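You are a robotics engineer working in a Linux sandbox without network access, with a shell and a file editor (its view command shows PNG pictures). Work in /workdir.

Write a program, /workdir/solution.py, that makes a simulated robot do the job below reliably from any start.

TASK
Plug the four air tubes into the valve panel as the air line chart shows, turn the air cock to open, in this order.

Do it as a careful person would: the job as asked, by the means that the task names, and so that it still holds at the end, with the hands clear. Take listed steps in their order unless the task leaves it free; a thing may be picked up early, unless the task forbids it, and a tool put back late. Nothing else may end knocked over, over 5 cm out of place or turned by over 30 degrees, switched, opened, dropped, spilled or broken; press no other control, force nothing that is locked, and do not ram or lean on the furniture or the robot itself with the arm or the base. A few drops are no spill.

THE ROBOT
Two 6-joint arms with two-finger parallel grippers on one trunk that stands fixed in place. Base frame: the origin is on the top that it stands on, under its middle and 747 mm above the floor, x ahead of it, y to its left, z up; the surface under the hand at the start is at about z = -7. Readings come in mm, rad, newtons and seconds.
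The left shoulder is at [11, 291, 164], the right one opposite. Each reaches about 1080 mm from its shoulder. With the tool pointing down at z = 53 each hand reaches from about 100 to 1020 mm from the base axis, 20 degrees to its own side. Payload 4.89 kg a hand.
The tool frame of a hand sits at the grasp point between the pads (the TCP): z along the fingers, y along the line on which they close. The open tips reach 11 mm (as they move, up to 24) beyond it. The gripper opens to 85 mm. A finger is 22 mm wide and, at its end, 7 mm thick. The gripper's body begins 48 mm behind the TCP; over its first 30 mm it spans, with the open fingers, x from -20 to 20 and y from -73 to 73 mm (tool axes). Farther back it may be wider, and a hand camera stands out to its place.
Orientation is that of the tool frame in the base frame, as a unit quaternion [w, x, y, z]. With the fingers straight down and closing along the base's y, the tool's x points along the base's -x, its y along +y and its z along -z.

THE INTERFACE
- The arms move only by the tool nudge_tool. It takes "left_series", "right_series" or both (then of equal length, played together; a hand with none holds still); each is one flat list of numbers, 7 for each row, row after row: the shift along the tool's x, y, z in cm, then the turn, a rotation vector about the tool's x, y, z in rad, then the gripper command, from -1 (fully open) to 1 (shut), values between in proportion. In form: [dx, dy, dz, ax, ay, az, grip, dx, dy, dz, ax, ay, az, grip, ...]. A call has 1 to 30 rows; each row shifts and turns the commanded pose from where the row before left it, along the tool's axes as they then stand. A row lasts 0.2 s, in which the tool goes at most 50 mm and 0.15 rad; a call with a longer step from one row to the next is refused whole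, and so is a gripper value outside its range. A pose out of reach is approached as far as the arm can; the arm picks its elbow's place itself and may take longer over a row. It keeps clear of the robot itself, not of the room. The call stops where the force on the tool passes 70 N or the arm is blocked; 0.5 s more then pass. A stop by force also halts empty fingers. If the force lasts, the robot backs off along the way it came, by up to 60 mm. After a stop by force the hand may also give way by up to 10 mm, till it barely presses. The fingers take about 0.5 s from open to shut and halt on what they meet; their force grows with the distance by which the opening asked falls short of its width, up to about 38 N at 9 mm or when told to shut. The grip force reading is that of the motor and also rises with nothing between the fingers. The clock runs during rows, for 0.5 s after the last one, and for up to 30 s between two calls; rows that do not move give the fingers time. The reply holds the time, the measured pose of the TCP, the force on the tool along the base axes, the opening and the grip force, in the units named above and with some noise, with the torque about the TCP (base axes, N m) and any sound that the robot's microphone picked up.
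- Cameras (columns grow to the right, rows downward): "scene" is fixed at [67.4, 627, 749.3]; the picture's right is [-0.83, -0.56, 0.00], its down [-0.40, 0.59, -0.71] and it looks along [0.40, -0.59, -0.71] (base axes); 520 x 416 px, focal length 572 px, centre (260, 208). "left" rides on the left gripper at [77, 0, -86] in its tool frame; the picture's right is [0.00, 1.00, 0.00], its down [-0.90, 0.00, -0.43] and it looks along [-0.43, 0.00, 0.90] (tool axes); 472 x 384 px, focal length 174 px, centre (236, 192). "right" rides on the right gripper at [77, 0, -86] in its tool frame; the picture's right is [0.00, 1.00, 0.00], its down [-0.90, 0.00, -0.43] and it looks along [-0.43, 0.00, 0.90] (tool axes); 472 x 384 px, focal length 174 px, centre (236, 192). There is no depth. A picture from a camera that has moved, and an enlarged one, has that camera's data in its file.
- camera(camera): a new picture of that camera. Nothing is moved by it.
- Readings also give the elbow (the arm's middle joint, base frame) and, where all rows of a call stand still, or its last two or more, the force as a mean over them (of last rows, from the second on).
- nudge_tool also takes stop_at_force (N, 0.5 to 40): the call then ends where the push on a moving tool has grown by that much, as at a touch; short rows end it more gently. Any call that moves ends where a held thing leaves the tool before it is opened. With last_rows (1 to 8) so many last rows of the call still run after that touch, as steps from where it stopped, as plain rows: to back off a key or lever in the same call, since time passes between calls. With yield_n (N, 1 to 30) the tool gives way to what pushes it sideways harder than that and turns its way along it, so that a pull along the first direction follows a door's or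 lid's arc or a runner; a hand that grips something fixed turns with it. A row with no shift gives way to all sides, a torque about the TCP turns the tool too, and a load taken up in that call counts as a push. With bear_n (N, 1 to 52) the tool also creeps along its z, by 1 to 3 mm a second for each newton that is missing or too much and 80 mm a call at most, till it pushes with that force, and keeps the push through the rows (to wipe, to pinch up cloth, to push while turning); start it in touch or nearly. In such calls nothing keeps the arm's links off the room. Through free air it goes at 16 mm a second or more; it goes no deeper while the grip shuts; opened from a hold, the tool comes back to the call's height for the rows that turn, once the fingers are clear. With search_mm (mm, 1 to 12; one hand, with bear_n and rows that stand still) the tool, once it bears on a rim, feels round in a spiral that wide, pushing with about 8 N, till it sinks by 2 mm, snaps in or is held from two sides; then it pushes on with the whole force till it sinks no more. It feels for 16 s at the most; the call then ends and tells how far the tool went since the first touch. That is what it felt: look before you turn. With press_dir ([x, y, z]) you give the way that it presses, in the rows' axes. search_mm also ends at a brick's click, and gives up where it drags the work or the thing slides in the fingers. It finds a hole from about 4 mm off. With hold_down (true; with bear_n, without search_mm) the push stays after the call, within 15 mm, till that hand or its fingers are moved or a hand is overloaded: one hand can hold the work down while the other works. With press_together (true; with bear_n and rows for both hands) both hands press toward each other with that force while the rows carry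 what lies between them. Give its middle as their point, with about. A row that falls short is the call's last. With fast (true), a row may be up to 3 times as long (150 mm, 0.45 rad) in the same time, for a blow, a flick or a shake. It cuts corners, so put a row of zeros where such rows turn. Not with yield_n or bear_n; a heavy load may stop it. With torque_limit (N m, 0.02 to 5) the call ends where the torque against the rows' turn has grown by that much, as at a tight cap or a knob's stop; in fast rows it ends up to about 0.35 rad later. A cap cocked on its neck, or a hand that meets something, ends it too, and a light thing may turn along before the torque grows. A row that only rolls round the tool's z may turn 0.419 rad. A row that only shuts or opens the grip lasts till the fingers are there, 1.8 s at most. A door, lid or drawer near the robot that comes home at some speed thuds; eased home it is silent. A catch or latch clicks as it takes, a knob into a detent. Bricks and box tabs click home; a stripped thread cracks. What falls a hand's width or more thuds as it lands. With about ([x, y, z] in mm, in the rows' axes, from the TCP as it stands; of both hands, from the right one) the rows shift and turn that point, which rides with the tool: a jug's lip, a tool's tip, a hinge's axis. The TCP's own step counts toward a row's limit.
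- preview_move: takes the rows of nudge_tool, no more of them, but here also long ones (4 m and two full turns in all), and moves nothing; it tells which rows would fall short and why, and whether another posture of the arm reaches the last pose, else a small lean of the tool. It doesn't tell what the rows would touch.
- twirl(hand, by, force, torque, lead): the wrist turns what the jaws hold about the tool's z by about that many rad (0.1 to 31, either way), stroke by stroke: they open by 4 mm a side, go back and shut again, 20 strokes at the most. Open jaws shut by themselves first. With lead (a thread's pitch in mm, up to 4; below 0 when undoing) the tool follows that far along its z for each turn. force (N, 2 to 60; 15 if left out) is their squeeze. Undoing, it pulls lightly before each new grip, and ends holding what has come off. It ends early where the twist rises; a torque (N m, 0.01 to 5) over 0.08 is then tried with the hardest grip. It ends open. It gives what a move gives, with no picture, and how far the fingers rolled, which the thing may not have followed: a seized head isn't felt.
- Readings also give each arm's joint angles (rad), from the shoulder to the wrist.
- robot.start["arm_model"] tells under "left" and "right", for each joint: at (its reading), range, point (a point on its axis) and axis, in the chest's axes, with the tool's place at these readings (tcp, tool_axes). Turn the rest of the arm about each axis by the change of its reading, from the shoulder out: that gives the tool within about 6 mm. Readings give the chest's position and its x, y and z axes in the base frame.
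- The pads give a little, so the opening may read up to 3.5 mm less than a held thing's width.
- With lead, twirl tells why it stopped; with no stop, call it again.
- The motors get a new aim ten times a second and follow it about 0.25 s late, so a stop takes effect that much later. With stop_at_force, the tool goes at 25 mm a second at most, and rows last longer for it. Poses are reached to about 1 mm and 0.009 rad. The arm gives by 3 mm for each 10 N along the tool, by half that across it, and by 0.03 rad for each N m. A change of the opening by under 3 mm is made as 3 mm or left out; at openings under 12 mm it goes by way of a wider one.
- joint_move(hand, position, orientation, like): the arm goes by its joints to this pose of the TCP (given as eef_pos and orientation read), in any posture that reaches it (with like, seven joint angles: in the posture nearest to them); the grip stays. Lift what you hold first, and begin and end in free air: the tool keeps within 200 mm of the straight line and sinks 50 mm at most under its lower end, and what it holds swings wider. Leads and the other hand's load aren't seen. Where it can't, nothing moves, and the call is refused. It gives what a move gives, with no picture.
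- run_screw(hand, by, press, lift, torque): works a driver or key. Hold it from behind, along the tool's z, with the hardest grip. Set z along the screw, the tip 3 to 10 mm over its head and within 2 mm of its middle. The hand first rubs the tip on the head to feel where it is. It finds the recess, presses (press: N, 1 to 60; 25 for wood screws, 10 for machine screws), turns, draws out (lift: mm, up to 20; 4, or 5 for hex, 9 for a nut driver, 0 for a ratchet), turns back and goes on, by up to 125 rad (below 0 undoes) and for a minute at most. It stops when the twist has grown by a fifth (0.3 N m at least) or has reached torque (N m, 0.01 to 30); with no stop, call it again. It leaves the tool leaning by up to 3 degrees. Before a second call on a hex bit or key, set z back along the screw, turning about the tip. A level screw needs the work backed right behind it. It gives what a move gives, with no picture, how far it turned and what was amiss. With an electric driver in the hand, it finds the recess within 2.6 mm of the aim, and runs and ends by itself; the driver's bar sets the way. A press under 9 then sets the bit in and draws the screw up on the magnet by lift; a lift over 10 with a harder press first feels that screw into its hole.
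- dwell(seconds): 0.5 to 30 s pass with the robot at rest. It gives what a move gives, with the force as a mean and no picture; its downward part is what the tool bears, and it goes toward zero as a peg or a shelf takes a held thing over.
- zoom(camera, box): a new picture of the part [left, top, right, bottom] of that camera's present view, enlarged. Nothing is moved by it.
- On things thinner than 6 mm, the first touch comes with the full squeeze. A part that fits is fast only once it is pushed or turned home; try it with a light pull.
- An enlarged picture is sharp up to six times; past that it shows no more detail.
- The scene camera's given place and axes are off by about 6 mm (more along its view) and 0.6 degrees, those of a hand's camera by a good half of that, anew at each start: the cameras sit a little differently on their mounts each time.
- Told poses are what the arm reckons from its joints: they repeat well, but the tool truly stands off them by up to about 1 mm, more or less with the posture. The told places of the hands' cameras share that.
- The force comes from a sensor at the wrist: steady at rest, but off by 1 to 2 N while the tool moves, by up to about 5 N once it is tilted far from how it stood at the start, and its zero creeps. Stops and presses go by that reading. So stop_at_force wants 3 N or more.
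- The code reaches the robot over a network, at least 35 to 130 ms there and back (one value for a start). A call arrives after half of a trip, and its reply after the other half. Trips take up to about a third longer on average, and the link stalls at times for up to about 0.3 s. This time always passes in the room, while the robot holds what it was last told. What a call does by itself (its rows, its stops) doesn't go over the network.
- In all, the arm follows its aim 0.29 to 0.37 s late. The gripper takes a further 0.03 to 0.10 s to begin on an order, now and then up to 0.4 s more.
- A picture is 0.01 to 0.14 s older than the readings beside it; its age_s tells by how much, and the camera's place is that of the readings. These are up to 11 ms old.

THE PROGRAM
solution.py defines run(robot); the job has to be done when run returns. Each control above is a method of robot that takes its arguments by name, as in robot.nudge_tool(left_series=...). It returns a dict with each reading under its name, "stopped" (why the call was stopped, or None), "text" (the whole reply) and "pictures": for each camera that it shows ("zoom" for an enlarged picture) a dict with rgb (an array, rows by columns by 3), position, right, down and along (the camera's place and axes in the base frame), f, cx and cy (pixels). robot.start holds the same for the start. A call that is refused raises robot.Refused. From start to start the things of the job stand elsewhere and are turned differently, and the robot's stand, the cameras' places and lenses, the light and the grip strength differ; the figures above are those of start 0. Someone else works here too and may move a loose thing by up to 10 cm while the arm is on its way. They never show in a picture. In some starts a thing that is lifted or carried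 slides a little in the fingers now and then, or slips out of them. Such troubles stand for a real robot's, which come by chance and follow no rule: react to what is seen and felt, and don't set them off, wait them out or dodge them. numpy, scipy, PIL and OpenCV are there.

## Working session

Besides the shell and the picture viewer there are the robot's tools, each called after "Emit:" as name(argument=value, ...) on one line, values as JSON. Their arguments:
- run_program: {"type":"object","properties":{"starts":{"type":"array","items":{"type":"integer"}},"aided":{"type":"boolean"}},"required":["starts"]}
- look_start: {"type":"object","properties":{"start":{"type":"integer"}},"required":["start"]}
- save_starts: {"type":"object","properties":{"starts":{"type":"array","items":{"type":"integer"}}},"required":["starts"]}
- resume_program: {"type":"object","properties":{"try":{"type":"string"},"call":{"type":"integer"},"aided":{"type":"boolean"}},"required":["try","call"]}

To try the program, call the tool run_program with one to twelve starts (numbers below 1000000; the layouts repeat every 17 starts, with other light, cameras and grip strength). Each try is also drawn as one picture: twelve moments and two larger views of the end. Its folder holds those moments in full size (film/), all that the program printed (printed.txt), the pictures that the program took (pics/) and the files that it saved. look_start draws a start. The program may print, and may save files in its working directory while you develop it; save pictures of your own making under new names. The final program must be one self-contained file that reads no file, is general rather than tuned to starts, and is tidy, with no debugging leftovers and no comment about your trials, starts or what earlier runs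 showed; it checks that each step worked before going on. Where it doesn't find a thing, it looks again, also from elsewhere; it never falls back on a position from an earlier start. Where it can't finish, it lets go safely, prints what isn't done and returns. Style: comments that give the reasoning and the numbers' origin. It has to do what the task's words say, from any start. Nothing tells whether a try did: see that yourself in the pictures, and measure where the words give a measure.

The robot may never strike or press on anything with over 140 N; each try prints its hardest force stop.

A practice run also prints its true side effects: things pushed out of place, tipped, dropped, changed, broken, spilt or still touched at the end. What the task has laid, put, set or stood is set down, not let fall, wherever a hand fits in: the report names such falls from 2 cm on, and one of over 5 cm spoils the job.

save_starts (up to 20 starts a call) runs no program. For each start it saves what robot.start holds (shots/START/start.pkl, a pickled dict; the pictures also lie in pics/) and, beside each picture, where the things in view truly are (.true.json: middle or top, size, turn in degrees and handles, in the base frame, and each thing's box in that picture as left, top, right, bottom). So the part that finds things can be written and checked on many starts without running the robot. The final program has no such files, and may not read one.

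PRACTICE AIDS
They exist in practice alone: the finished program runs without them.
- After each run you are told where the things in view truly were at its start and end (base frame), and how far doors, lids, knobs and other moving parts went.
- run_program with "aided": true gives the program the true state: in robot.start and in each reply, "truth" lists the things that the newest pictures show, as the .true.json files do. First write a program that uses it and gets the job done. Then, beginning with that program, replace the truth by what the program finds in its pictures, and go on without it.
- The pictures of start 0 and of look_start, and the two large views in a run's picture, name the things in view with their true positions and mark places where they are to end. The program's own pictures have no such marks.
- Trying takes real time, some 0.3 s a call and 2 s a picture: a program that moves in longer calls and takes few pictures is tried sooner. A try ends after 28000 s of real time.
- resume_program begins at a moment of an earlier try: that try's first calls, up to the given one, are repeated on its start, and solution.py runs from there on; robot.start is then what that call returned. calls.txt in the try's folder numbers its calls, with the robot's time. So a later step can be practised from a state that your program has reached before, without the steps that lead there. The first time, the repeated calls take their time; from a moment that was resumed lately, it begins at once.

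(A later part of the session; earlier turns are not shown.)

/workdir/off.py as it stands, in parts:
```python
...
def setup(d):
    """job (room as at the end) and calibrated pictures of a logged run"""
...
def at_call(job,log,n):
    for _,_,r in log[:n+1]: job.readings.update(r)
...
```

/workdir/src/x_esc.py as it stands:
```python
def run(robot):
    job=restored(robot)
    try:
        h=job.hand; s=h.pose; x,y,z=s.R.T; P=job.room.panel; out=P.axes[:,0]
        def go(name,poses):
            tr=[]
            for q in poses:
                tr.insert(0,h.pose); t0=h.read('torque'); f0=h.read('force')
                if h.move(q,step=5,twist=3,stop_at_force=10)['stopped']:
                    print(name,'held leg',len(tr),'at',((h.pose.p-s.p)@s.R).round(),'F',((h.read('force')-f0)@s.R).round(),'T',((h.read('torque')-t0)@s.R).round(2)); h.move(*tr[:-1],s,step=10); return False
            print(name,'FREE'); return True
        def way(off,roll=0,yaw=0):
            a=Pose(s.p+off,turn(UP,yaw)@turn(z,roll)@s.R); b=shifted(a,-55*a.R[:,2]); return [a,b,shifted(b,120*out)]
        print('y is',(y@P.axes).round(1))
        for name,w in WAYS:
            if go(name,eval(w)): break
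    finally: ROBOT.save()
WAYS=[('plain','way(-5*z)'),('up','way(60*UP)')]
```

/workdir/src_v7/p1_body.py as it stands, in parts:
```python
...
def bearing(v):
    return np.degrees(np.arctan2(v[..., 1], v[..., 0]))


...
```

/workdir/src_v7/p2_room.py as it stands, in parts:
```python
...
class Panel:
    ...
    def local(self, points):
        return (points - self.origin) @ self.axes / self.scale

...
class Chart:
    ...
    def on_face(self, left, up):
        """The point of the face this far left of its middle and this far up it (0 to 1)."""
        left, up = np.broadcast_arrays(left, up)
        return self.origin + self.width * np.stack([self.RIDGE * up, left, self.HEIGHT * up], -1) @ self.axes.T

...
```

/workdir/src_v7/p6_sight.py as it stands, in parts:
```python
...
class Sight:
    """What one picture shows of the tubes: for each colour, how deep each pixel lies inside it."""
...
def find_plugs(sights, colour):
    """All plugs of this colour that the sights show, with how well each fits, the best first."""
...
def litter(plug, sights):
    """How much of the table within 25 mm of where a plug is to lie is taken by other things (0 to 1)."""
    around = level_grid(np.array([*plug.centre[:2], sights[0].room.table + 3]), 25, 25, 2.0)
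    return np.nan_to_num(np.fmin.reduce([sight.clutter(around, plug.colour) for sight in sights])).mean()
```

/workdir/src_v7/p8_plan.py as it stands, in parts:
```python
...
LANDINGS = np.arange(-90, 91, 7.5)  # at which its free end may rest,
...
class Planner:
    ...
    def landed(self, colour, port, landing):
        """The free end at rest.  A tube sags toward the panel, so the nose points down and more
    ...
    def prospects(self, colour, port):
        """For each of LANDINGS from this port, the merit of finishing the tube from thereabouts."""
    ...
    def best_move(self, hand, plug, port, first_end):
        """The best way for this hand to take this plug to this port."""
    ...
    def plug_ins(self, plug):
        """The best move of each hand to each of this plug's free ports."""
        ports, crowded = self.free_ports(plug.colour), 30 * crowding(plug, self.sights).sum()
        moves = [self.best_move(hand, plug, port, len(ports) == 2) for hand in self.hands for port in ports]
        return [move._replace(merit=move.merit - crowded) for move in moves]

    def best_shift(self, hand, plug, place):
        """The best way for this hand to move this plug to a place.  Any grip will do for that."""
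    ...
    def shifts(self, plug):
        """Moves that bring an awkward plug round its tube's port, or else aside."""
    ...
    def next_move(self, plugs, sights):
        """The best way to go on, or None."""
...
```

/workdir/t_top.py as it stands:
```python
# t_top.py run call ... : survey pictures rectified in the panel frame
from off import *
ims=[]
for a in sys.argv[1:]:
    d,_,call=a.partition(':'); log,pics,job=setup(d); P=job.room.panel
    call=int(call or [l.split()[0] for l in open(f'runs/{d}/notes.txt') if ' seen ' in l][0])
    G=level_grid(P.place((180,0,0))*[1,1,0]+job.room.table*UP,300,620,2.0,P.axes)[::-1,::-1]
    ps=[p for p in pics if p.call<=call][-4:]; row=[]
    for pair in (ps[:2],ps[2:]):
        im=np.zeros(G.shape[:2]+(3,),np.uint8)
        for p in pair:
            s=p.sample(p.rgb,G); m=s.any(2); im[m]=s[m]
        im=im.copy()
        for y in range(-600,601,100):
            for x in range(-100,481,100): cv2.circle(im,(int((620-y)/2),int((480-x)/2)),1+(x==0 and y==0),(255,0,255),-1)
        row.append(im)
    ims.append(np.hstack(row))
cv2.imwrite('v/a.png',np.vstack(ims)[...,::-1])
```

```bash
cd /workdir && sed -i "s/^WAYS=.*/WAYS=[('roll+','way(-12*z,40)'),('roll-','way(-12*z,-40)'),('side+','way(-12*z+25*UP+30*y)'),('side-','way(-12*z+25*UP-30*y)')]/" src/x_esc.py && ./build.sh src/dev_log.py src/dev_note.py src/dev_resume.py src/dev_room.py src/x_esc.py
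```

```text
(no output)
```

Emit:
resume_program(try="037_start1029", call=290)

```text
start 1029: the program ran to its end; ended at 500 s after 11 calls; force stops 0; side effects: blue tube is still touched; picture: runs/040_start1029/film.png
truly, at the start (base frame, mm): blue air tube middle [393.0, -70.0, -4.0]; blue air plug middle [327.0, 102.0, -2.0], turned -121.0 degrees; blue air plug middle [387.0, -264.0, -2.0], turned -24.0 degrees; yellow air tube middle [336.0, 40.0, -5.0]; yellow air plug middle [334.0, 242.0, -3.0], turned -173.0 degrees; yellow air plug middle [315.0, -161.0, -3.0], turned -6.0 degrees; red air tube middle [377.0, 149.0, -5.0]; red air plug middle [310.0, 338.0, -3.0], turned -154.0 degrees; red air plug middle [411.0, -50.0, -3.0], turned 5.0 degrees; green air tube middle [424.0, 55.0, -5.0]; green air plug middle [424.0, 256.0, -3.0], turned -9.0 degrees; green air plug middle [468.0, -140.0, -3.0], turned -160.0 degrees; air cock middle [264.0, -253.0, 37.0], turned to 0.0 degrees (shut 0.0, open 90.0); air line chart middle [575.0, 117.0, 125.0], turned -76.0 degrees
truly, at the end (base frame, mm): blue air tube middle [233.0, -29.0, 92.0]; blue air plug middle [181.0, 81.0, 52.0], turned 146.0 degrees; blue air plug middle [226.0, -88.0, 55.0], turned 94.0 degrees; yellow air tube middle [171.0, 140.0, 152.0]; yellow air plug middle [188.0, 46.0, 52.0], turned 150.0 degrees; yellow air plug middle [166.0, 222.0, 53.0], turned 3.0 degrees; red air tube middle [245.0, -99.0, 129.0]; red air plug middle [240.0, -161.0, 52.0], turned -141.0 degrees; red air plug middle [195.0, 10.0, 52.0], turned 34.0 degrees; green air tube middle [212.0, 82.0, 144.0]; green air plug middle [202.0, -24.0, 53.0], turned 137.0 degrees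; green air plug middle [180.0, 148.0, 52.0], turned -39.0 degrees; air cock middle [264.0, -253.0, 37.0], turned to 0.0 degrees (shut 0.0, open 90.0); air line chart middle [575.0, 117.0, 125.0], turned -76.0 degrees
truly, parts that move: air cock turns from 0 (shut) to 90 (open) degrees: 0 at the start, 0 to 0 on the way, 0 at the end
y is [-0.4 -0.9 -0. ]
roll+ held leg 1 at [ 1.  0. -3.] F [1. 0. 3.] T [ 0.16 -0.14 -0.17]
roll- held leg 1 at [ 0.  3. -3.] F [ 1.  3. -0.] T [-0.66 -0.36 -0.25]
side+ held leg 1 at [-6.  5. -7.] F [-1. -4. -0.] T [-0.02 -0.01 -0.  ]
side- held leg 1 at [-5. -5. -6.] F [-2.  3. -1.] T [-0.13 -0.1   0.01]
real time 42 cpu 0
```

```bash
cd /workdir && sed -i "s/^WAYS=.*/WAYS=[('side+','[shifted(s,30*UP)]+way(30*UP+35*y)'),('side-','[shifted(s,30*UP)]+way(30*UP-35*y)')]/" src/x_esc.py && ./build.sh src/dev_log.py src/dev_note.py src/dev_resume.py src/dev_room.py src/x_esc.py; grep -E "next|seen|SETB|close|desc" runs/037_start1031/notes.txt | tail -n +9 | grep -v "no loose" | cut -c1-130 | grep -v -E "green|red|desc.*True True -|close (0.9|1)"
```

```text
118 seen [('y', 188, -308, -1), ('y', 211, 73, 6), ('r', 215, -199, -2), ('r', 147, 185, -2), ('g', 175, -141, 3), ('g', 190, 248,
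118 next yellow -23 right 2 swing -45.0 lay 30.0 slant 30 
153 seen []
157 seen []
165 seen [('y', 145, 294, 40)]
193 seen [('y', 219, 197, -5), ('y', 127, -173, -6), ('r', 215, -199, -9), ('r', 147, 185, -1), ('g', 177, -142, -2), ('g', 195, 2
193 next yellow -33 left 2 swing 35.0 lay -30.0 slant 53 
225 seen []
233 seen []
241 seen []
267 seen [('y', 217, 193, 9), ('y', 78, -152, -6), ('r', 215, -199, -13), ('r', 147, 185, -2), ('g', 179, -142, 0), ('g', 191, 248
267 next yellow -43 left 2 swing 35.0 lay -30.0 slant 53 
295 SETBACK the yellow plug did not click into port 2
316 seen [('y', 217, 181, -1), ('y', 214, -188, -15), ('r', 201, -202, -3), ('g', 182, -140, 5), ('g', 192, 248, -10)]
348 seen [('g', 106, -326, 30)]
357 descent False False -0.0
374 seen [('y', 217, 180, 12), ('y', 215, -191, -12), ('r', 201, -203, -8), ('r', 147, 185, -10)]
406 seen [('r', 62, -480, 29)]
415 descent False False 0.0
433 seen [('y', 215, -190, -5), ('y', 217, 181, 13)]
433 next yellow -42 left 2 swing 35.0 lay -30.0 slant 53 
465 seen []
473 seen [('y', 46, 42, 37)]
481 seen [('y', 13, 51, 57)]
507 seen [('y', 215, 193, 11), ('y', 103, -138, -2)]
507 next yellow -55 right 2 swing -35.0 lay 30.0 slant 45 
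541 seen [('y', 45, 295, 43)]
541 next yellow -29 left A swing -25.0 lay None slant 53 landed r 285 b 81 (lay 30.0) nose 115 tilt 43 z 21
549 SETBACK no room for the left hand at the yellow plug
559 seen [('y', -52, 69, 53)]
567 seen [('y', 44, 298, -1)]
574 SETBACK the left hand did not arrive: stopped in row 7 (left hand): the held thing left the tool; the commanded pose is now th
583 seen []
591 seen [('y', 51, 273, 3)]
599 seen [('y', 52, 272, 15)]
607 seen []
615 seen [('y', 51, 274, 7)]
```

Emit:
resume_program(try="037_start1029", call=290)

```text
start 1029: the program ran to its end; ended at 497 s after 9 calls; force stops 0; side effects: blue tube is still touched; picture: runs/041_start1029/film.png
truly, at the start (base frame, mm): blue air tube middle [393.0, -70.0, -4.0]; blue air plug middle [327.0, 102.0, -2.0], turned -121.0 degrees; blue air plug middle [387.0, -264.0, -2.0], turned -24.0 degrees; yellow air tube middle [336.0, 40.0, -5.0]; yellow air plug middle [334.0, 242.0, -3.0], turned -173.0 degrees; yellow air plug middle [315.0, -161.0, -3.0], turned -6.0 degrees; red air tube middle [377.0, 149.0, -5.0]; red air plug middle [310.0, 338.0, -3.0], turned -154.0 degrees; red air plug middle [411.0, -50.0, -3.0], turned 5.0 degrees; green air tube middle [424.0, 55.0, -5.0]; green air plug middle [424.0, 256.0, -3.0], turned -9.0 degrees; green air plug middle [468.0, -140.0, -3.0], turned -160.0 degrees; air cock middle [264.0, -253.0, 37.0], turned to 0.0 degrees (shut 0.0, open 90.0); air line chart middle [575.0, 117.0, 125.0], turned -76.0 degrees
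truly, at the end (base frame, mm): blue air tube middle [233.0, -29.0, 90.0]; blue air plug middle [181.0, 81.0, 52.0], turned 146.0 degrees; blue air plug middle [226.0, -88.0, 52.0], turned 90.0 degrees; yellow air tube middle [174.0, 140.0, 153.0]; yellow air plug middle [188.0, 46.0, 52.0], turned 150.0 degrees; yellow air plug middle [166.0, 222.0, 53.0], turned 3.0 degrees; red air tube middle [246.0, -98.0, 130.0]; red air plug middle [240.0, -161.0, 52.0], turned -141.0 degrees; red air plug middle [195.0, 10.0, 52.0], turned 34.0 degrees; green air tube middle [214.0, 84.0, 142.0]; green air plug middle [202.0, -25.0, 52.0], turned 143.0 degrees; green air plug middle [180.0, 148.0, 52.0], turned -39.0 degrees; air cock middle [264.0, -253.0, 37.0], turned to 0.0 degrees (shut 0.0, open 90.0); air line chart middle [575.0, 117.0, 125.0], turned -76.0 degrees
truly, parts that move: air cock turns from 0 (shut) to 90 (open) degrees: 0 at the start, 0 to 0 on the way, 0 at the end
y is [-0.4 -0.9 -0. ]
side+ held leg 2 at [-24.  10. -16.] F [-0. -4.  0.] T [-0.05  0.01 -0.08]
side- held leg 2 at [-24. -14. -17.] F [-2.  5. -1.] T [-0.29  0.07  0.  ]
real time 34 cpu 0
```

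```bash
cd /workdir && cat > t_sh.py <<'EOF'
from off import *
np.set_printoptions(linewidth=200,suppress=True)
log,pics,job=setup('037_start1031'); room=job.room; P=room.panel; pl=job.planner
room.seated={'1':'blue','C':'blue','2':'yellow'}; at_call(job,log,165)
pl.sights=S=[Sight(p,room) for p in [p for p in pics if p.call<=165][-4:]]
p=find_plugs(S,'yellow')[0][0]; print(P.local(p.centre),bearing(p.nose)-P.yaw,p.tilt)
print(pl.next_move([p],S),pl.spans)
print([(m.hand.name,m.merit) for m in pl.plug_ins(p)]); print(LANDINGS); print(pl.prospects('yellow','2').round())
print([(m.hand.name[0],round(float(np.nan_to_num(m.merit,neginf=-99)))) for m in pl.shifts(p)])
for h in job.hands:
    print(h.name,[round(max(pl.best_move(h,pl.landed('yellow','2',b),'A',False).merit,-99)) for b in LANDINGS])
pl.spans['yellow']=295; pl.known={}; print(pl.prospects('yellow','2').round()); print(pl.prospects('yellow','A').round())
for h in job.hands:
    print(h.name,[round(max(pl.best_move(h,pl.landed('yellow','2',b),'A',False).merit,-99)) for b in LANDINGS])
    print(h.name,[round(max(pl.best_shift(h,p,pl.landed('yellow','2',b)).merit,-99)) for b in LANDINGS])
print([round(60*litter(pl.landed('yellow','2',b),S)) for b in LANDINGS])
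print(P.local(room.chart.on_face([-.5,.5],[0,0])).round(),[P.local(h.base).round() for h in job.hands])
EOF
python t_sh.py; python t_top.py 037_start1031:165 037_start1031:225 037_start1031:241
```

```text
[145.37896398 294.38508246 -42.09000866] 80.77353650973936 40.29673440137169
None {'blue': 295.0, 'yellow': np.float64(317.8894432772853), 'red': 295.0, 'green': 295.0}
[('left', np.float64(-inf)), ('right', np.float64(-inf))]
[-90.  -82.5 -75.  -67.5 -60.  -52.5 -45.  -37.5 -30.  -22.5 -15.   -7.5   0.    7.5  15.   22.5  30.   37.5  45.   52.5  60.   67.5  75.   82.5  90. ]
[-48. -43. -35. -25. -17. -14. -15. -20. -28. -38. -45. -48. -49. -48. -44. -37. -28. -21. -20. -25. -31. -33. -31. -29. -32.]
[('l', -99), ('r', -99), ('l', -99), ('r', -99), ('l', -99), ('r', -99), ('l', -99), ('r', -99), ('l', -99), ('r', -99), ('l', -99), ('r', -99), ('l', -99), ('r', -99), ('l', -99), ('r', -99), ('l', -99), ('r', -99), ('l', -99), ('r', -99), ('l', -99), ('r', -99)]
left [-99, -99, -99, -9, -9, -9, -7, -7, -7, -22, -99, -99, -99, -99, -99, -21, -9, -9, -9, -9, -99, -99, -20, -22, -13]
right [-99, -99, -99, -99, -99, -99, -99, -99, -99, -99, -99, -99, -99, -99, -99, -99, -99, -99, -99, -99, -99, -99, -99, -99, -99]
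[-47. -42. -33. -23. -16. -12. -12. -13. -17. -24. -33. -40. -42. -39. -31. -23. -17. -13. -14. -16. -20. -23. -24. -25. -30.]
[-43. -34. -23. -14.  -8.  -6.  -6.  -9. -16. -26. -36. -43. -43. -41. -39. -41. -45. -48. -50. -50. -50. -50. -50. -50. -50.]
left [-99, -99, -20, -10, -8, -8, -8, -8, -8, -8, -11, -20, -99, -17, -10, -8, -9, -9, -9, -10, -10, -99, -14, -17, -14]
left [-99, -99, -99, -99, -99, -99, -99, -99, -99, -99, -99, -99, -99, -99, -99, -99, -99, -99, -99, -99, -99, -99, -99, -99, -99]
right [-99, -99, -99, -99, -99, -99, -99, -99, -99, -99, -99, -99, -99, -99, -99, -99, -99, -99, -99, -99, -99, -99, -99, -99, -99]
right [-99, -99, -99, -99, -99, -99, -99, -99, -99, -99, -99, -99, -99, -99, -99, -99, -99, -99, -99, -99, -99, -99, -99, -99, -99]
[0, 0, 0, 0, 0, 0, 9, 2, 0, 0, 0, 0, 0, 0, 0, 0, 0, 1, 5, 2, 0, 2, 1, 0, 0]
[[ 292. -199.  -52.]
 [ 298.  242.  -52.]] [array([176., 379., 108.]), array([-256., -324.,  108.])]
```

View /workdir/v/a.png

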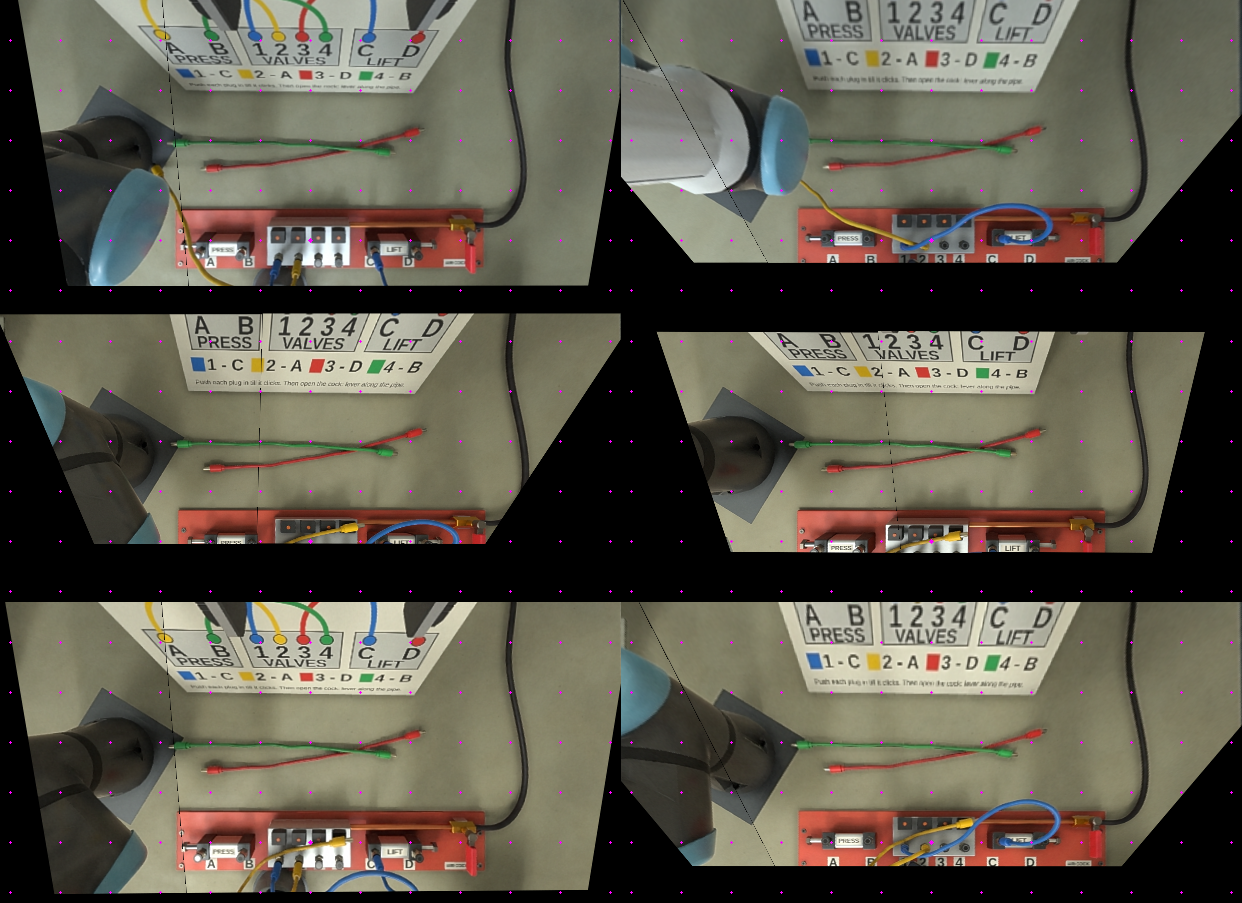

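```bash
cd /workdir && ls && wc -l src/* && cat src/p9_job.py
```

```text
__pycache__
arches.pkl
build.sh
cocks.pkl
dump.py
e1.py
e2.py
e3.py
e4.py
e5.py
e6.py
e7.py
ed.py
kin_test.py
lands.sh
meas.py
mkres.py
mo.py
mont.py
off.py
pics
pulls.sh
rep.py
runs
shots
solution.py
src
src_v1
src_v2
src_v3
src_v4
src_v5
src_v6
src_v7
start0
t_arch.py
t_arch2.py
t_c2.py
t_calls.py
t_caught.py
t_chart.py
t_chk.py
t_ck.py
t_close.py
t_cock.py
t_cock2.py
t_col.py
t_corner.py
t_fall.py
t_feas.py
t_free.py
t_free2.py
t_kin.py
t_land.py
t_lay.py
t_mask.py
t_out.py
t_out2.py
t_plan.py
t_plug.py
t_prev.py
t_sh.py
t_smoke.py
t_stops.py
t_surv.py
t_top.py
t_wall.py
t_wall0.py
t_why.py
t_x.py
tri1.py
truths.py
v
walls.pkl
xlib.py
     6 src/dev_aid.py
    24 src/dev_log.py
    40 src/dev_note.py
    11 src/dev_resume.py
     9 src/dev_room.py
   182 src/p1_body.py
   411 src/p2_room.py
   119 src/p3_panel.py
    64 src/p4_chart.py
    72 src/p5_plug.py
   208 src/p6_sight.py
    34 src/p7_cock.py
   225 src/p8_plan.py
   633 src/p9_job.py
    18 src/x_esc.py
    11 src/x_free.py
     5 src/x_go.py
     5 src/x_go1.py
    53 src/x_lay.py
     7 src/x_look.py
    24 src/x_prev.py
    14 src/x_pull.py
    25 src/x_push.py
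     8 src/x_unplug.py
  2208 total


# --------------------------------------------------------------------------- the job

STILL = [[0] * 6] * 3
LEVER_HALF = 4.5    # half the thickness of the lever's sleeve
TUBE_GAP = 30.0     # room for a tube that runs aslant between the fingers
PULL_LENGTH = 108.0     # a caught tube's slack, the arms' give, and the way from under the chart's corner
PULL_FORCE = 58.0       # safely short of the 70 at which the robot stops
OPEN_ENOUGH = 88.0      # the lever's angle is read to about a degree


class Job:
    def __init__(self, robot):
        self.robot, self.room, self.readings = robot, Room(), dict(robot.start)
        self.hands = [Hand(name, robot, self.readings, self.room) for name in ("left", "right")]
        self.hands[0].other, self.hands[1].other = self.hands[::-1]
        self.hand = self.hands[0]   # whose turn it is
        self.wiring = self.planner = None
        self.failures = 0           # of the step at hand, in a row
        self.trail = []             # the poses by which a held plug has left the table
        self.cock_open = False

    def persist(self, step, tries):
        """Do a step; after a setback let go and begin it anew."""
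        for self.failures in range(tries):
            try:
                return step()
            except (Setback, self.robot.Refused) as setback:
                note("SETBACK", setback)
                self.let_go()
                if self.failures == tries - 1:
                    raise Setback(setback) from None

    def take_turn(self, hand):
        """Make way for this hand."""
        hand.other.park()
        self.hand = hand
        return hand

    # ---- getting to know the place

    def rise(self):
        """Straight up from wherever the hands start, over all that stands on the table, then out to
        rest, as far as the walls allow.  The right hand looks for them before and after it rises."""
        room = self.room
        room.walls = find_walls(self.hands[1].snap(), room.table)
        for hand in self.hands:
            hand.reach(Pose(np.array([*hand.pose.p[:2], hand.rest.p[2]]), hand.pose.R), within=10)
        room.walls = room.walls or find_walls(self.hands[1].snap(), room.table)
        self.settle()

    def settle(self):
        for hand in (self.hand, self.hand.other):
            hand.choose_rest()
            hand.park()

    def find_panel(self):
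        for hand, eye in ((self.hands[0], (260, 30, 470)), (self.hands[1], (260, -60, 520)),
                          (self.hands[0], (330, 200, 560))):
            self.take_turn(hand)
            eye = np.array(eye, float)
            if hand.go_to_first(hand.eye_pose(eye, eye * [1, 1, 0], yaw, 0) for yaw in (0, 20, -20)):
                self.room.panel = find_plate(hand.snap(), self.room.table)
                if self.room.panel:
                    return
        raise Setback("the valve panel was not found")

    def sight_chart(self, hand):
        """Read the chart and note where it stands: beyond the tubes, facing the panel.  Tells whether it was found."""
        panel = self.room.panel
        target = panel.place((330, 0, 40))
        for aside in (0, 110, -110):
            eye = panel.place((60, aside, 400))
            if hand.go_to_first(hand.eye_pose(eye, target, panel.yaw + yaw, 5) for yaw in (0, 20, -20)):
                found = read_chart(hand.snap(target, 300), self.room)
                if found:
                    self.room.chart, self.wiring = found
                    return True
        return False

    def find_chart(self):
        if not any(self.sight_chart(self.take_turn(hand)) for hand in (self.hand, self.hand.other)):
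            raise Setback("the air line chart was not found")

    def sight_ports(self, hand, names, yaw, lean, reach):
        """Look at these ports between the open fingers, the sight leaning toward the camera's
        side.  Gives (picture, port name, pixel) for each bore that shows within `reach` of its place."""
        panel = self.room.panel
        target = np.mean([panel.ports[name] for name in names], 0)
        poses = []
        for distance, swing, part in itertools.product((190, 220, 300), (0, 20, -20, 40, -40), (1, 0.5)):
            way = panel.yaw + yaw + swing
            sight = np.cos(np.radians(part * lean)) * UP - np.sin(np.radians(part * lean)) * level(way)
            poses.append(hand.eye_pose(target + distance * sight, target, way, 22))
        if not hand.go_to_first(poses):
            return []
        picture = hand.snap(target, 80)
        rings = [(picture, name, find_ring(picture, panel.ports[name], reach, panel.scale)) for name in names]
        return [ring for ring in rings if ring[2] is not None]

    def measure_ports(self):
        """Place the ports to a fraction of a mm.  A camera sits some mm off its told place, so
        each hand looks from several sides, which tells its mount apart from the ports' places."""
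        sightings, good = [], []

        def look(names, yaw, lean):
            sightings.extend(self.sight_ports(self.hand, names, self.hand.side * yaw, lean, 13))
            if sightings:
                self.room.panel, misses = fit_panel(self.room.panel, sightings, self.hands)
                good[:] = [(picture.hand, name) for (picture, name, _), miss in zip(sightings, misses) if miss < 1]
                note("ports", len(sightings), len(good), misses.max().round(2), misses.mean().round(2), self.room.panel.scale.round(3))

        for hand, cylinder in zip(self.hands, ("AB", "CD")):
            self.take_turn(hand)
            for view in (("1234", 50, 0), ("1234", -20, -18), ("1234", -95, 15), (cylinder, -130, 10), ("1234", -170, 35)):
                look(*view)
            for yaw, names in itertools.product((-60, 10, 80), ("1234", cylinder)):
                if any((hand, name) not in good for name in names):
                    look(names, yaw, 0)
        if len({name for _, name in good}) < len(Panel.PORTS):
            raise Setback("not all ports were seen")
        self.room.table = self.room.panel.origin[2] - Panel.MOUTH_HEIGHT * self.room.panel.scale
        self.settle()

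    # ---- finding plugs

    def survey(self):
        """Sights of the table between the panel and the chart from two places; after a setback, from others."""
        hand, panel = self.hand, self.room.panel
        hand.gap = FULL_GAP
        ahead, eyes = [(170, ((110, 110, 400), (220, -110, 380))), (130, ((230, 200, 380), (100, -200, 400))),
                       (60, ((30, 40, 400), (280, -40, 380)))][self.failures % 3]
        # A tube that is plugged into a cylinder has its free end farther to that side.
        off = sum(0.7 * Panel.PORTS[self.planner.anchor(colour)][1] for colour in self.planner.begun()[:1])
        pictures = []
        for eye in sorted(panel.place(np.add(eyes, (0, off, 0))), key=lambda e: np.linalg.norm(e - hand.pose.p)):
            target = panel.place((170, panel.local(eye)[1], -50))
            if hand.go_to_first(hand.eye_pose(eye + rise * UP, target, panel.yaw + yaw, 4)
                                for rise in (0, 60) for yaw in (0, 20, -20)):
                pictures += [hand.snap(panel.place((ahead, off + aside, -50)), 400 - ahead) for aside in (210, -210)]
        if not pictures:
            self.take_turn(hand.other)
            raise Setback("no hand can get over the tubes")
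        if not chart_in_place(self.room.chart, pictures):
            note("NOTE chart not in place")
            self.find_chart()
        return [Sight(picture, self.room) for picture in pictures]

    def look_closely(self, move, first=True):
        """Measure the plug from the side and from between the fingers, ending just over it.
        Gives the move fitted to that, and the plug's crowding."""
        hand, plug, grip = move.hand, move.plug, move.grip
        yaw, panel, out = hand.angles(grip)[0], self.room.panel, plug.way_out(grip.R)
        views = [np.cos(lean) * UP + side * np.sin(lean) * level(yaw + 90)
                 for lean in np.radians([30, 18]) for side in (1, -1)]
        # The panel should be neither in front of the plug nor behind it.
        views.sort(key=lambda v: -min(9, panel.distance(plug.centre + np.outer(np.arange(-20, 70, 5), v)).min()))
        hand.gap = FULL_GAP
        sights = []
        if hand.go_to_first(hand.eye_pose(plug.centre + distance * view, plug.centre, yaw + swing, 15)
                            for view in views for distance in (260, 320) for swing in (0, 30, -30)):
            sights.append(Sight(hand.snap(plug.centre, 50), self.room))
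        hand.gap = PICK_GAP
        hand.travel(shifted(grip, 60 * out), shifted(grip, 25 * out))
        sights.append(Sight(hand.snap(plug.centre, 42), self.room))
        found, fit = fit_plug(plug, sights, any_way=False)
        if fit < 0.9:
            found, fit = max([(found, fit)] + find_plugs(sights, plug.colour), key=lambda f: f[1])
        note("close", round(fit, 2), (found.centre - plug.centre).round(1), crowding(found, sights).round(2), TRUTH(found))
        if fit < 0.78 or sights[-1].filled(found) < (0.3 if first else 0.7):
            raise Setback(f"the {plug.colour} plug is not where it was seen")
        move = self.planner.again(move, found)
        if move.merit == -np.inf:
            raise Setback(f"no room for the {hand.name} hand at the {plug.colour} plug")
        if first and (found.nose @ plug.nose < np.cos(np.radians(20)) or sights[-1].filled(found) < 0.7):
            return self.look_closely(move, first=False)     # these views did not suit the way it lies
        return move, crowding(found, sights)

    # ---- plugging in

    def pick(self, move, crowded):
        """Shut the fingers on the plug; gives it in the tool's frame."""
        hand, plug, grip = move.hand, move.plug, move.grip
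        out = plug.way_out(grip.R)
        over = shifted(grip, 16 * out)
        if hand.off_by(over) > 20:
            hand.reach(shifted(hand.pose, 25 * UP), shifted(grip, 50 * out), step=20)
        hand.reach(over, step=10, twist=4, within=0.8)
        # A plug that lies flat is taken as low as can be: down to the table, then just off it.
        flat = lowest_fingertip(grip) < self.room.floor(plug.centre) + 2
        aside = 11 * level(bearing(plug.nose) + (90 if crowded[0] > crowded[1] else -90))
        for attempt in range(4):
            touch = hand.move(shifted(grip, -5 * flat * out), step=2, stop_at_force=5)["stopped"]
            note("descent", bool(touch), flat, round((hand.pose.p - grip.p) @ out, 1))
            # To drag a plug aside, its upper half is enough.
            short = (hand.pose.p - grip.p) @ out
            if not touch or short < (7.0 if move.place else 2.2):
                break
            if attempt % 2 == 0 and short < 9 and np.ptp(crowded) > 0.1:
                # A finger stands on a tube beside the plug.  From just over that, it nudges the plug away.
                hand.move(*(shifted(grip, max(short + 1, 5.5) * out + part * aside) for part in (0, 1.25, 1)), step=4)
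                grip, plug = shifted(grip, aside), plug._replace(centre=plug.centre + aside)
            else:
                # It stands on something thicker, which opening sweeps aside.
                hand.set_gap(PICK_GAP + 22)
                hand.reach(shifted(grip, 16 * out), step=10)
                hand.set_gap(PICK_GAP)
        else:
            raise Setback(f"the fingers find no room beside the {plug.colour} plug")
        if touch or flat:
            hand.move(shifted(hand.pose, 1.2 * out) if touch else grip)
        self.trail = [hand.pose]
        held = plug.in_tool(hand.pose)
        hand.set_gap(0)
        return Plug(held.colour, held.centre * [1, 0, 1], unit(held.nose * [1, 0, 1]))    # the jaws centre it

    def check_hold(self):
        if not 11.5 < self.hand.opening < 15.5:
            raise Setback(f"the {self.hand.name} hand holds no plug (opening {self.hand.opening} mm)")

    def lift(self):
        """Raise the held plug.  Arches may lean out over a hand near the panel, so it draws away as it rises."""
        hand, panel = self.hand, self.room.panel
        self.check_hold()
        above = shifted(hand.pose, 50 * UP)
        away = shifted(above, np.clip(170 - panel.local(above.p)[0], 0, 60) * panel.axes[:, 0])
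        if self.room.arch_distance(above.p) < 150 and hand.clearance(away, working=True) > 0:
            hand.reach(shifted(hand.pose, 15 * UP), away, step=15)
        else:
            hand.reach(above, step=15)
        self.check_hold()
        self.trail.append(above)

    def hoist(self, held, heights=(350, 290)):
        """Raise a loose tube by the held end till it hangs free, moving over it so as not to drag it."""
        hand = self.hand
        tip, yaw = held.in_room(self.trail[0]).tip * [1, 1, 0], hand.angles(self.trail[0])[0]
        if hand.go_to_first(held.carried(tip + back * level(yaw) + (self.room.table + z) * UP, yaw, 45)
                            for z in heights for back in (170, 90, 240, 0)):
            self.trail.append(hand.pose)

    def set_down(self, goal):
        """Lower what the hand holds, let go and rise."""
        hand = self.hand
        hand.move(goal, step=5, stop_at_force=5)
        hand.leash, self.trail = None, []
        hand.set_gap(PICK_GAP + 4)
        hand.move(shifted(hand.pose, 60 * UP), step=20)

    def shift(self, move):
        """Move the held plug to its better place: just over the table if that way is free."""
        hand = self.hand
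        goal = move.plug.moved(hand.pose, move.place)
        low = hand.between(hand.pose, shifted(goal, 20 * UP), 10)
        if hand.clearance(low, working=True).min() > 0 and self.room.panel.distance(low.p).min() > 10:
            hand.move(shifted(goal, 20 * UP), step=15)
< truncated lines 359-474 >
..., step=20)

    def connect_end(self):
        """Look the table over and plug in one end of a tube, moving it to a better place first if need be."""
        if self.room.popped:
            self.check_plugs()
        if self.planner.begun() and self.failures in (3, 6):
            self.unplug(self.planner.anchor(self.planner.begun()[0]))
        for _ in range(3):
            sights = self.survey()
            # A tube is finished before the next is laid over it, and one that is caught comes last.
            colours = [colour for colour in self.planner.begun() or COLOURS if self.planner.free_ports(colour)]
            corners = {colour: not self.planner.begun() and caught_at(colour, sights) for colour in colours}
            if all(corners.values()):
                self.free_tube(*corners.popitem())
                continue
            plugs = [plug for colour in colours if not corners[colour]
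                     for plug, _ in find_plugs(sights, colour)[:len(self.planner.free_ports(colour))]]
            note("seen", [(p.colour[0], *self.room.panel.local(p.centre)[:2].round().astype(int).tolist(), round(p.tilt)) for p in plugs])
            move = self.planner.next_move(plugs, sights)
            if not move:
                raise Setback("no loose plug was found where a hand can take it")
            NEXT(self, move)
            hand = self.take_turn(move.hand)
            self.planner.misses.append(move)    # until it has worked
            move, crowded = self.look_closely(move)
            held = self.pick(move, crowded)
            hand.leash = self.room.panel.ports.get(self.planner.anchor(held.colour))
            if move.port:
                self.plug_in(move, held)
                self.planner.misses.pop()
                return
            self.shift(move)
        raise Setback("the plugs stay where no hand can take them to their ports")

    def check_plugs(self):
        """See that each port still has its plug.  From low on the chart's side they show clear of the
        orange plate.  One that doesn't may be behind a tube: then see whether its port's bore is open."""
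        hand, panel = self.hand, self.room.panel
        hand.gap = FULL_GAP
        unseen, target = dict(self.room.seated), panel.place((0, 0, 12))
        if hand.go_to_first(hand.eye_pose(target + ahead * level(yaw) + 180 * UP, target, yaw, 0)
                            for ahead in (240, 210, 180) for yaw in panel.yaw + np.array([0, 12, -12, 24, -24])):
            picture = hand.snap(target, 230)
            maps = colour_maps(picture)
            body = level_grid(12 * UP, 7, 3, 1.0, np.column_stack([UP, panel.axes[:, 1]]))
            note("check", {port: round(float(picture.sample(maps[colour], panel.ports[port] + body).mean()), 2) for port, colour in unseen.items()})
            unseen = [port for port, colour in unseen.items()
                      if picture.sample(maps[colour], panel.ports[port] + body).mean() < 0.5]
        for port in unseen:
            note("NOTE unseen", port)
            if self.sight_ports(hand, port, 0, -30, 1.5):
                del self.room.seated[port]
        self.room.popped = False

    def connect_tubes(self):
        self.planner = Planner(self.room, self.hands, self.wiring)
        for _ in range(3 * len(Panel.PORTS)):
            self.persist(self.connect_end, 9)
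            if len(self.room.seated) == len(Panel.PORTS):
                self.persist(self.check_plugs, 4)
            if len(self.room.seated) == len(Panel.PORTS):
                return
        raise Setback("the plugs do not stay in")

    # ---- a tube caught under the chart

    def plug_beside_chart(self, hand, colour):
        """The plug that lies behind the chart's front line, on this hand's side."""
        chart = self.room.chart
        corner, back, out = chart.on_face(hand.side / 2, 0), chart.axes[:, 0], chart.outward(hand.side)
        target, sights = corner + 80 * out + 60 * back, []
        hand.gap = FULL_GAP
        for eye in (target - 130 * back - 10 * out, target - 30 * back + 120 * out):
            if hand.go_to_first(hand.eye_pose(eye + z * UP, target, chart.yaw + yaw, 0)
                                for z in (280, 340, 400) for yaw in (0, 30, -30)):
                sights.append(Sight(hand.snap(target, 130), self.room))
        for plug, _ in find_plugs(sights, colour) if sights else []:
            if (plug.centre - corner) @ back > 0 and (plug.centre - corner) @ out > 0:
                note("NOTE beside", self.room.panel.local(plug.centre).round(), TRUTH(plug))
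                return plug
        raise Setback(f"the far end of the {colour} tube was not found beside the chart")

    def blocking(self, side, R):
        """The pose in which shut fingers with these axes stand against the chart's side edge:
        as low as lets a tube pass beneath them, their tips 22 mm past its face."""
        chart = self.room.chart
        half = np.abs(chart.outward(side) @ R[:, :2]) @ (PAD_HALF_WIDTH, PAD_THICKNESS)
        return Pose(chart.on_face(side / 2, 0.125) + (half + 1) * chart.outward(side) - (tip_reach(0) - 22) * R[:, 2], R)

    def freeing_poses(self, hand, plug):
        """Where this hand takes the tube behind its plug, where it begins to
        pull, the axes with which the other hand blocks the chart, and the way to pull."""
        chart, other = self.room.chart, hand.other
        corner = chart.on_face(hand.side / 2, 0)
        # Pulled a little backward, the tube lies under the blocking fingers, and so does not turn the chart.
        way = unit(chart.outward(hand.side) + 0.2 * chart.axes[:, 0])
        at = np.array([*(plug.centre - 30 * plug.nose)[:2], self.room.table + 1 + tip_reach(0)])
        # Turned part of the way already, the hand's knuckles pass the chart's edge.
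        yaw = bearing(plug.nose) + np.clip(wrap(bearing(way) - bearing(plug.nose)), -30, 30)
        grip, options = Pose(at, attitude(yaw + 180)), []
        for slack, lean, aside, spin in itertools.product((16, 8, 0), (38, 45, 30), (20, 30, 40), (0, 180, 90, -90)):
            # High enough to pass over the air hose.
            pull = Pose(corner + (np.hypot(*(at - corner)[:2]) - slack) * way + (tip_reach(0) + 20) * UP,
                        attitude(bearing(way) + 180))
            block = self.blocking(hand.side, attitude(chart.yaw + hand.side * aside, -lean) @ turn(UP, spin))
            hand.station, other.station = pull, block
            spare = min(hand.clearance(stacked([pull, shifted(pull, PULL_LENGTH * way)]), 0, True).min(),
                        other.clearance(shifted(block, 15 * way - 40 * block.R[:, 2]), 0, True))
            hand.station, other.station = hand.rest, other.rest
            options.append((min(spare, 2), pull, block.R))
        spare, pull, R = max(options, key=lambda option: option[0])
        note("NOTE freeing", [i for i, o in enumerate(options) if o[0] >= 2][:5], round(spare), hand.clearance(grip, TUBE_GAP, True).round())
        if spare <= 0 or hand.clearance(shifted(grip, 5 * way), TUBE_GAP, True) <= 0:
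            raise Setback(f"no room to draw the {plug.colour} tube from under the chart")
        return grip, pull, R, way

    def draw(self, way, unloaded):
        """Pull the held tube this way, with at most PULL_FORCE over the unloaded reading."""
        hand, start = self.hand, self.hand.pose
        for _ in range(50):
            force = (unloaded - hand.read("force")) @ way
            note("pull", round((hand.pose.p - start.p) @ way, 1), round(force), hand.other.read("force").round(), hand.opening, tchart())
            if (hand.pose.p - start.p) @ way > PULL_LENGTH and force < 8:
                return
            # The two arms give 0.3 mm a newton, so each step halves what is left to that force.
            step = np.clip(0.15 * (PULL_FORCE - force), -1, min(6, PULL_LENGTH + 2 - (hand.pose.p - start.p) @ way))
            hand.send([[*(step * way @ start.R), 0, 0, 0]] + STILL)
        hand.move(start, step=5)
        raise Setback("a tube stays caught under the chart")

    def free_tube(self, colour, side):
        """The light chart would come along with the tube.  So one hand stands against its edge,
        while the other draws the tube out past that corner, and then lays it on the open table."""
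        hand = self.take_turn(self.hands[side < 0])
        other = hand.other
        grip, pull, R, way = self.freeing_poses(hand, self.plug_beside_chart(hand, colour))
        hand.gap = TUBE_GAP
        hand.travel(shifted(grip, 60 * UP + 20 * way), shifted(grip, 15 * UP))
        unloaded = hand.read("force")
        hand.move(grip, step=2, stop_at_force=5)
        hand.set_gap(0)
        self.trail = [hand.pose]
        if not 2 < hand.opening < 8:
            raise Setback(f"the {hand.name} hand did not get hold of the {colour} tube")
        hand.reach(shifted(grip, 20 * UP), pull, step=15)
        hand.station, retreat = pull, []
        try:
            self.sight_chart(other)     # the tube may have moved it
            other.gap, block = 0, self.blocking(side, R)
            beside, above = (shifted(block, 10 * way - back * R[:, 2]) for back in (0, 75))
            other.travel(above)
            retreat = [beside, above]
            other.reach(beside, block, step=6, within=6)
            self.draw(way, unloaded)
        finally:
            for pose in retreat:
                other.move(pose, step=15)
            other.park()
        hand.station = hand.rest
        place = Pose(np.array([*self.room.panel.place((200, 250 * side, 0))[:2], grip.p[2]]), pull.R)
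        hand.travel(shifted(place, 60 * UP), step=25)
        self.set_down(place)

    # ---- the air cock

    def see_cock(self, hand):
        """The cock's axis and its lever's angle."""
        panel = self.room.panel
        near = panel.place(Panel.COCK)
        hand.gap = FULL_GAP
        for height in (300, 360, 260):
            if hand.go_to_first(hand.eye_pose(near + height * UP, near, panel.yaw + yaw, inward)
                                for yaw in (45, 0, 90, 135, -45, 180, -90, -135) for inward in (12, 0)):
                found = find_cock(hand.snap(near, 85), panel)
                if found:
                    return found
        raise Setback("the air cock was not found")

    def lever_push(self, axis, angle, R, apart=0.0):
        """The pose in which shut fingers with these axes stand this far behind the lever's sleeve."""
        way = self.room.panel.yaw + angle
        onward = level(way - 90)
        # The fingers' four edges, where they pass the sleeve's upper and lower side.
        tips = list(itertools.product((-PAD_HALF_WIDTH, PAD_HALF_WIDTH), (-PAD_THICKNESS, PAD_THICKNESS), [tip_reach(0)])) @ R.T
        height = tips[:, 2].max() + LEVER_HALF
        edges = np.concatenate([tips + np.outer((height + dz - tips[:, 2]) / R[2, 2], R[:, 2])
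                                for dz in (-LEVER_HALF, LEVER_HALF)])
        middle = edges.mean(0)
        return Pose(axis - 47 * level(way) - (((edges - middle) @ onward).max() + LEVER_HALF + apart) * onward - middle, R)

    def best_lever_push(self, axis, angle):
        """The hand, and its attitude, with room all the way round; after a setback, another."""
        leans = sorted(itertools.product((0, 15, -15, 30, -30), repeat=2), key=np.linalg.norm)
        ways = [(hand, attitude(self.room.panel.yaw + yaw, *lean)) for hand in self.hands[::-1]
                for lean in leans for yaw in (0, 90, -90, 180, 45, -45, 135, -135)]
        spare = []
        for hand, R in ways:
            poses = [self.lever_push(axis, a, R, apart) for a in np.linspace(angle, 100, 5) for apart in (10, 0)]
            spare.append(hand.clearance(stacked(poses + [shifted(q, 40 * UP) for q in poses]), 0, True).min())
        order = [i for i in np.argsort(-np.minimum(spare, 15), kind="stable") if spare[i] > 0]
        note("cock", len(order), order[:3], np.round(max(spare)))
        if not order:
            raise Setback("neither hand has room to turn the air cock")
        return ways[order[self.failures % len(order)]]

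    def open_cock(self):
        """Push the lever round with shut fingers: so near the shoulder, a hand has no room to turn with it."""
        hand, _ = self.best_lever_push(self.room.panel.place(Panel.COCK), 0)
        axis, angle = self.see_cock(self.take_turn(hand))
        if angle < OPEN_ENOUGH:
            hand, R = self.best_lever_push(axis, angle)
            behind = self.lever_push(axis, angle, R, 8)
            # An arch may lean over the lever, and fingers that shut there would trap it.  They
            # shut high above, and come from the far side, which at worst pushes it away.
            self.take_turn(hand).set_gap(0)
            hand.travel(shifted(self.lever_push(axis, 100, R), 40 * UP))
            hand.reach(shifted(behind, 40 * UP), step=15)
            hand.reach(behind, step=5, stop_at_force=8)
            # The arm gives under a stiff lever, so it is led on until the force tells of the stop at 90.
            # From a standstill, that force has first to match the lever's own: up to 40.
            late = max(angle, 78)
            gently = dict(step=1.3, stop_at_force=40 if angle > 70 else 16)
            for low, high, options in ((angle, late, {}), (late, 106, gently)):
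                reply = hand.move(*(self.lever_push(axis, a, R) for a in np.arange(low, high + 1, 3)), **options)
                note("NOTE turn", hand.read("force"), (reply["stopped"] or "")[:40], [t["now"] for t in reply.get("truth", []) if t["name"] == "air cock"])
                if reply["stopped"]:
                    break
            back = shifted(hand.pose, -6 * self.room.panel.axes[:, 0])
            hand.reach(back, shifted(back, 40 * UP), step=8)
            angle = self.see_cock(hand)[1]
        note("angle", angle)
        if angle < OPEN_ENOUGH - self.failures:
            raise Setback(f"the air cock stands at {angle:.0f} of 90 degrees")
        self.cock_open = True

    # ---- all of it

    def stand_clear(self):
        for hand in (self.hand, self.hand.other):
            hand.gap = FULL_GAP
            hand.park()

    def undone(self):
        empty = [port for port in Panel.PORTS if port not in self.room.seated]
        return [f"no tube is in port {', '.join(empty)}"] * bool(empty) + ["the air cock is not open"] * (not self.cock_open)


def run(robot):
    job = Job(robot)
    try:
        for step in (job.rise, job.find_panel, job.find_chart, job.measure_ports, job.find_chart):
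            job.persist(step, 2)
        job.connect_tubes()
        job.persist(job.open_cock, 4)   # only now that no port is open to the air
    except Setback as setback:
        print(f"Stopped: {setback}. Not done: {'; '.join(job.undone())}.")
    try:
        job.persist(job.stand_clear, 3)
    except Setback as setback:
        print(f"The hands have not gone back to rest: {setback}.")
```

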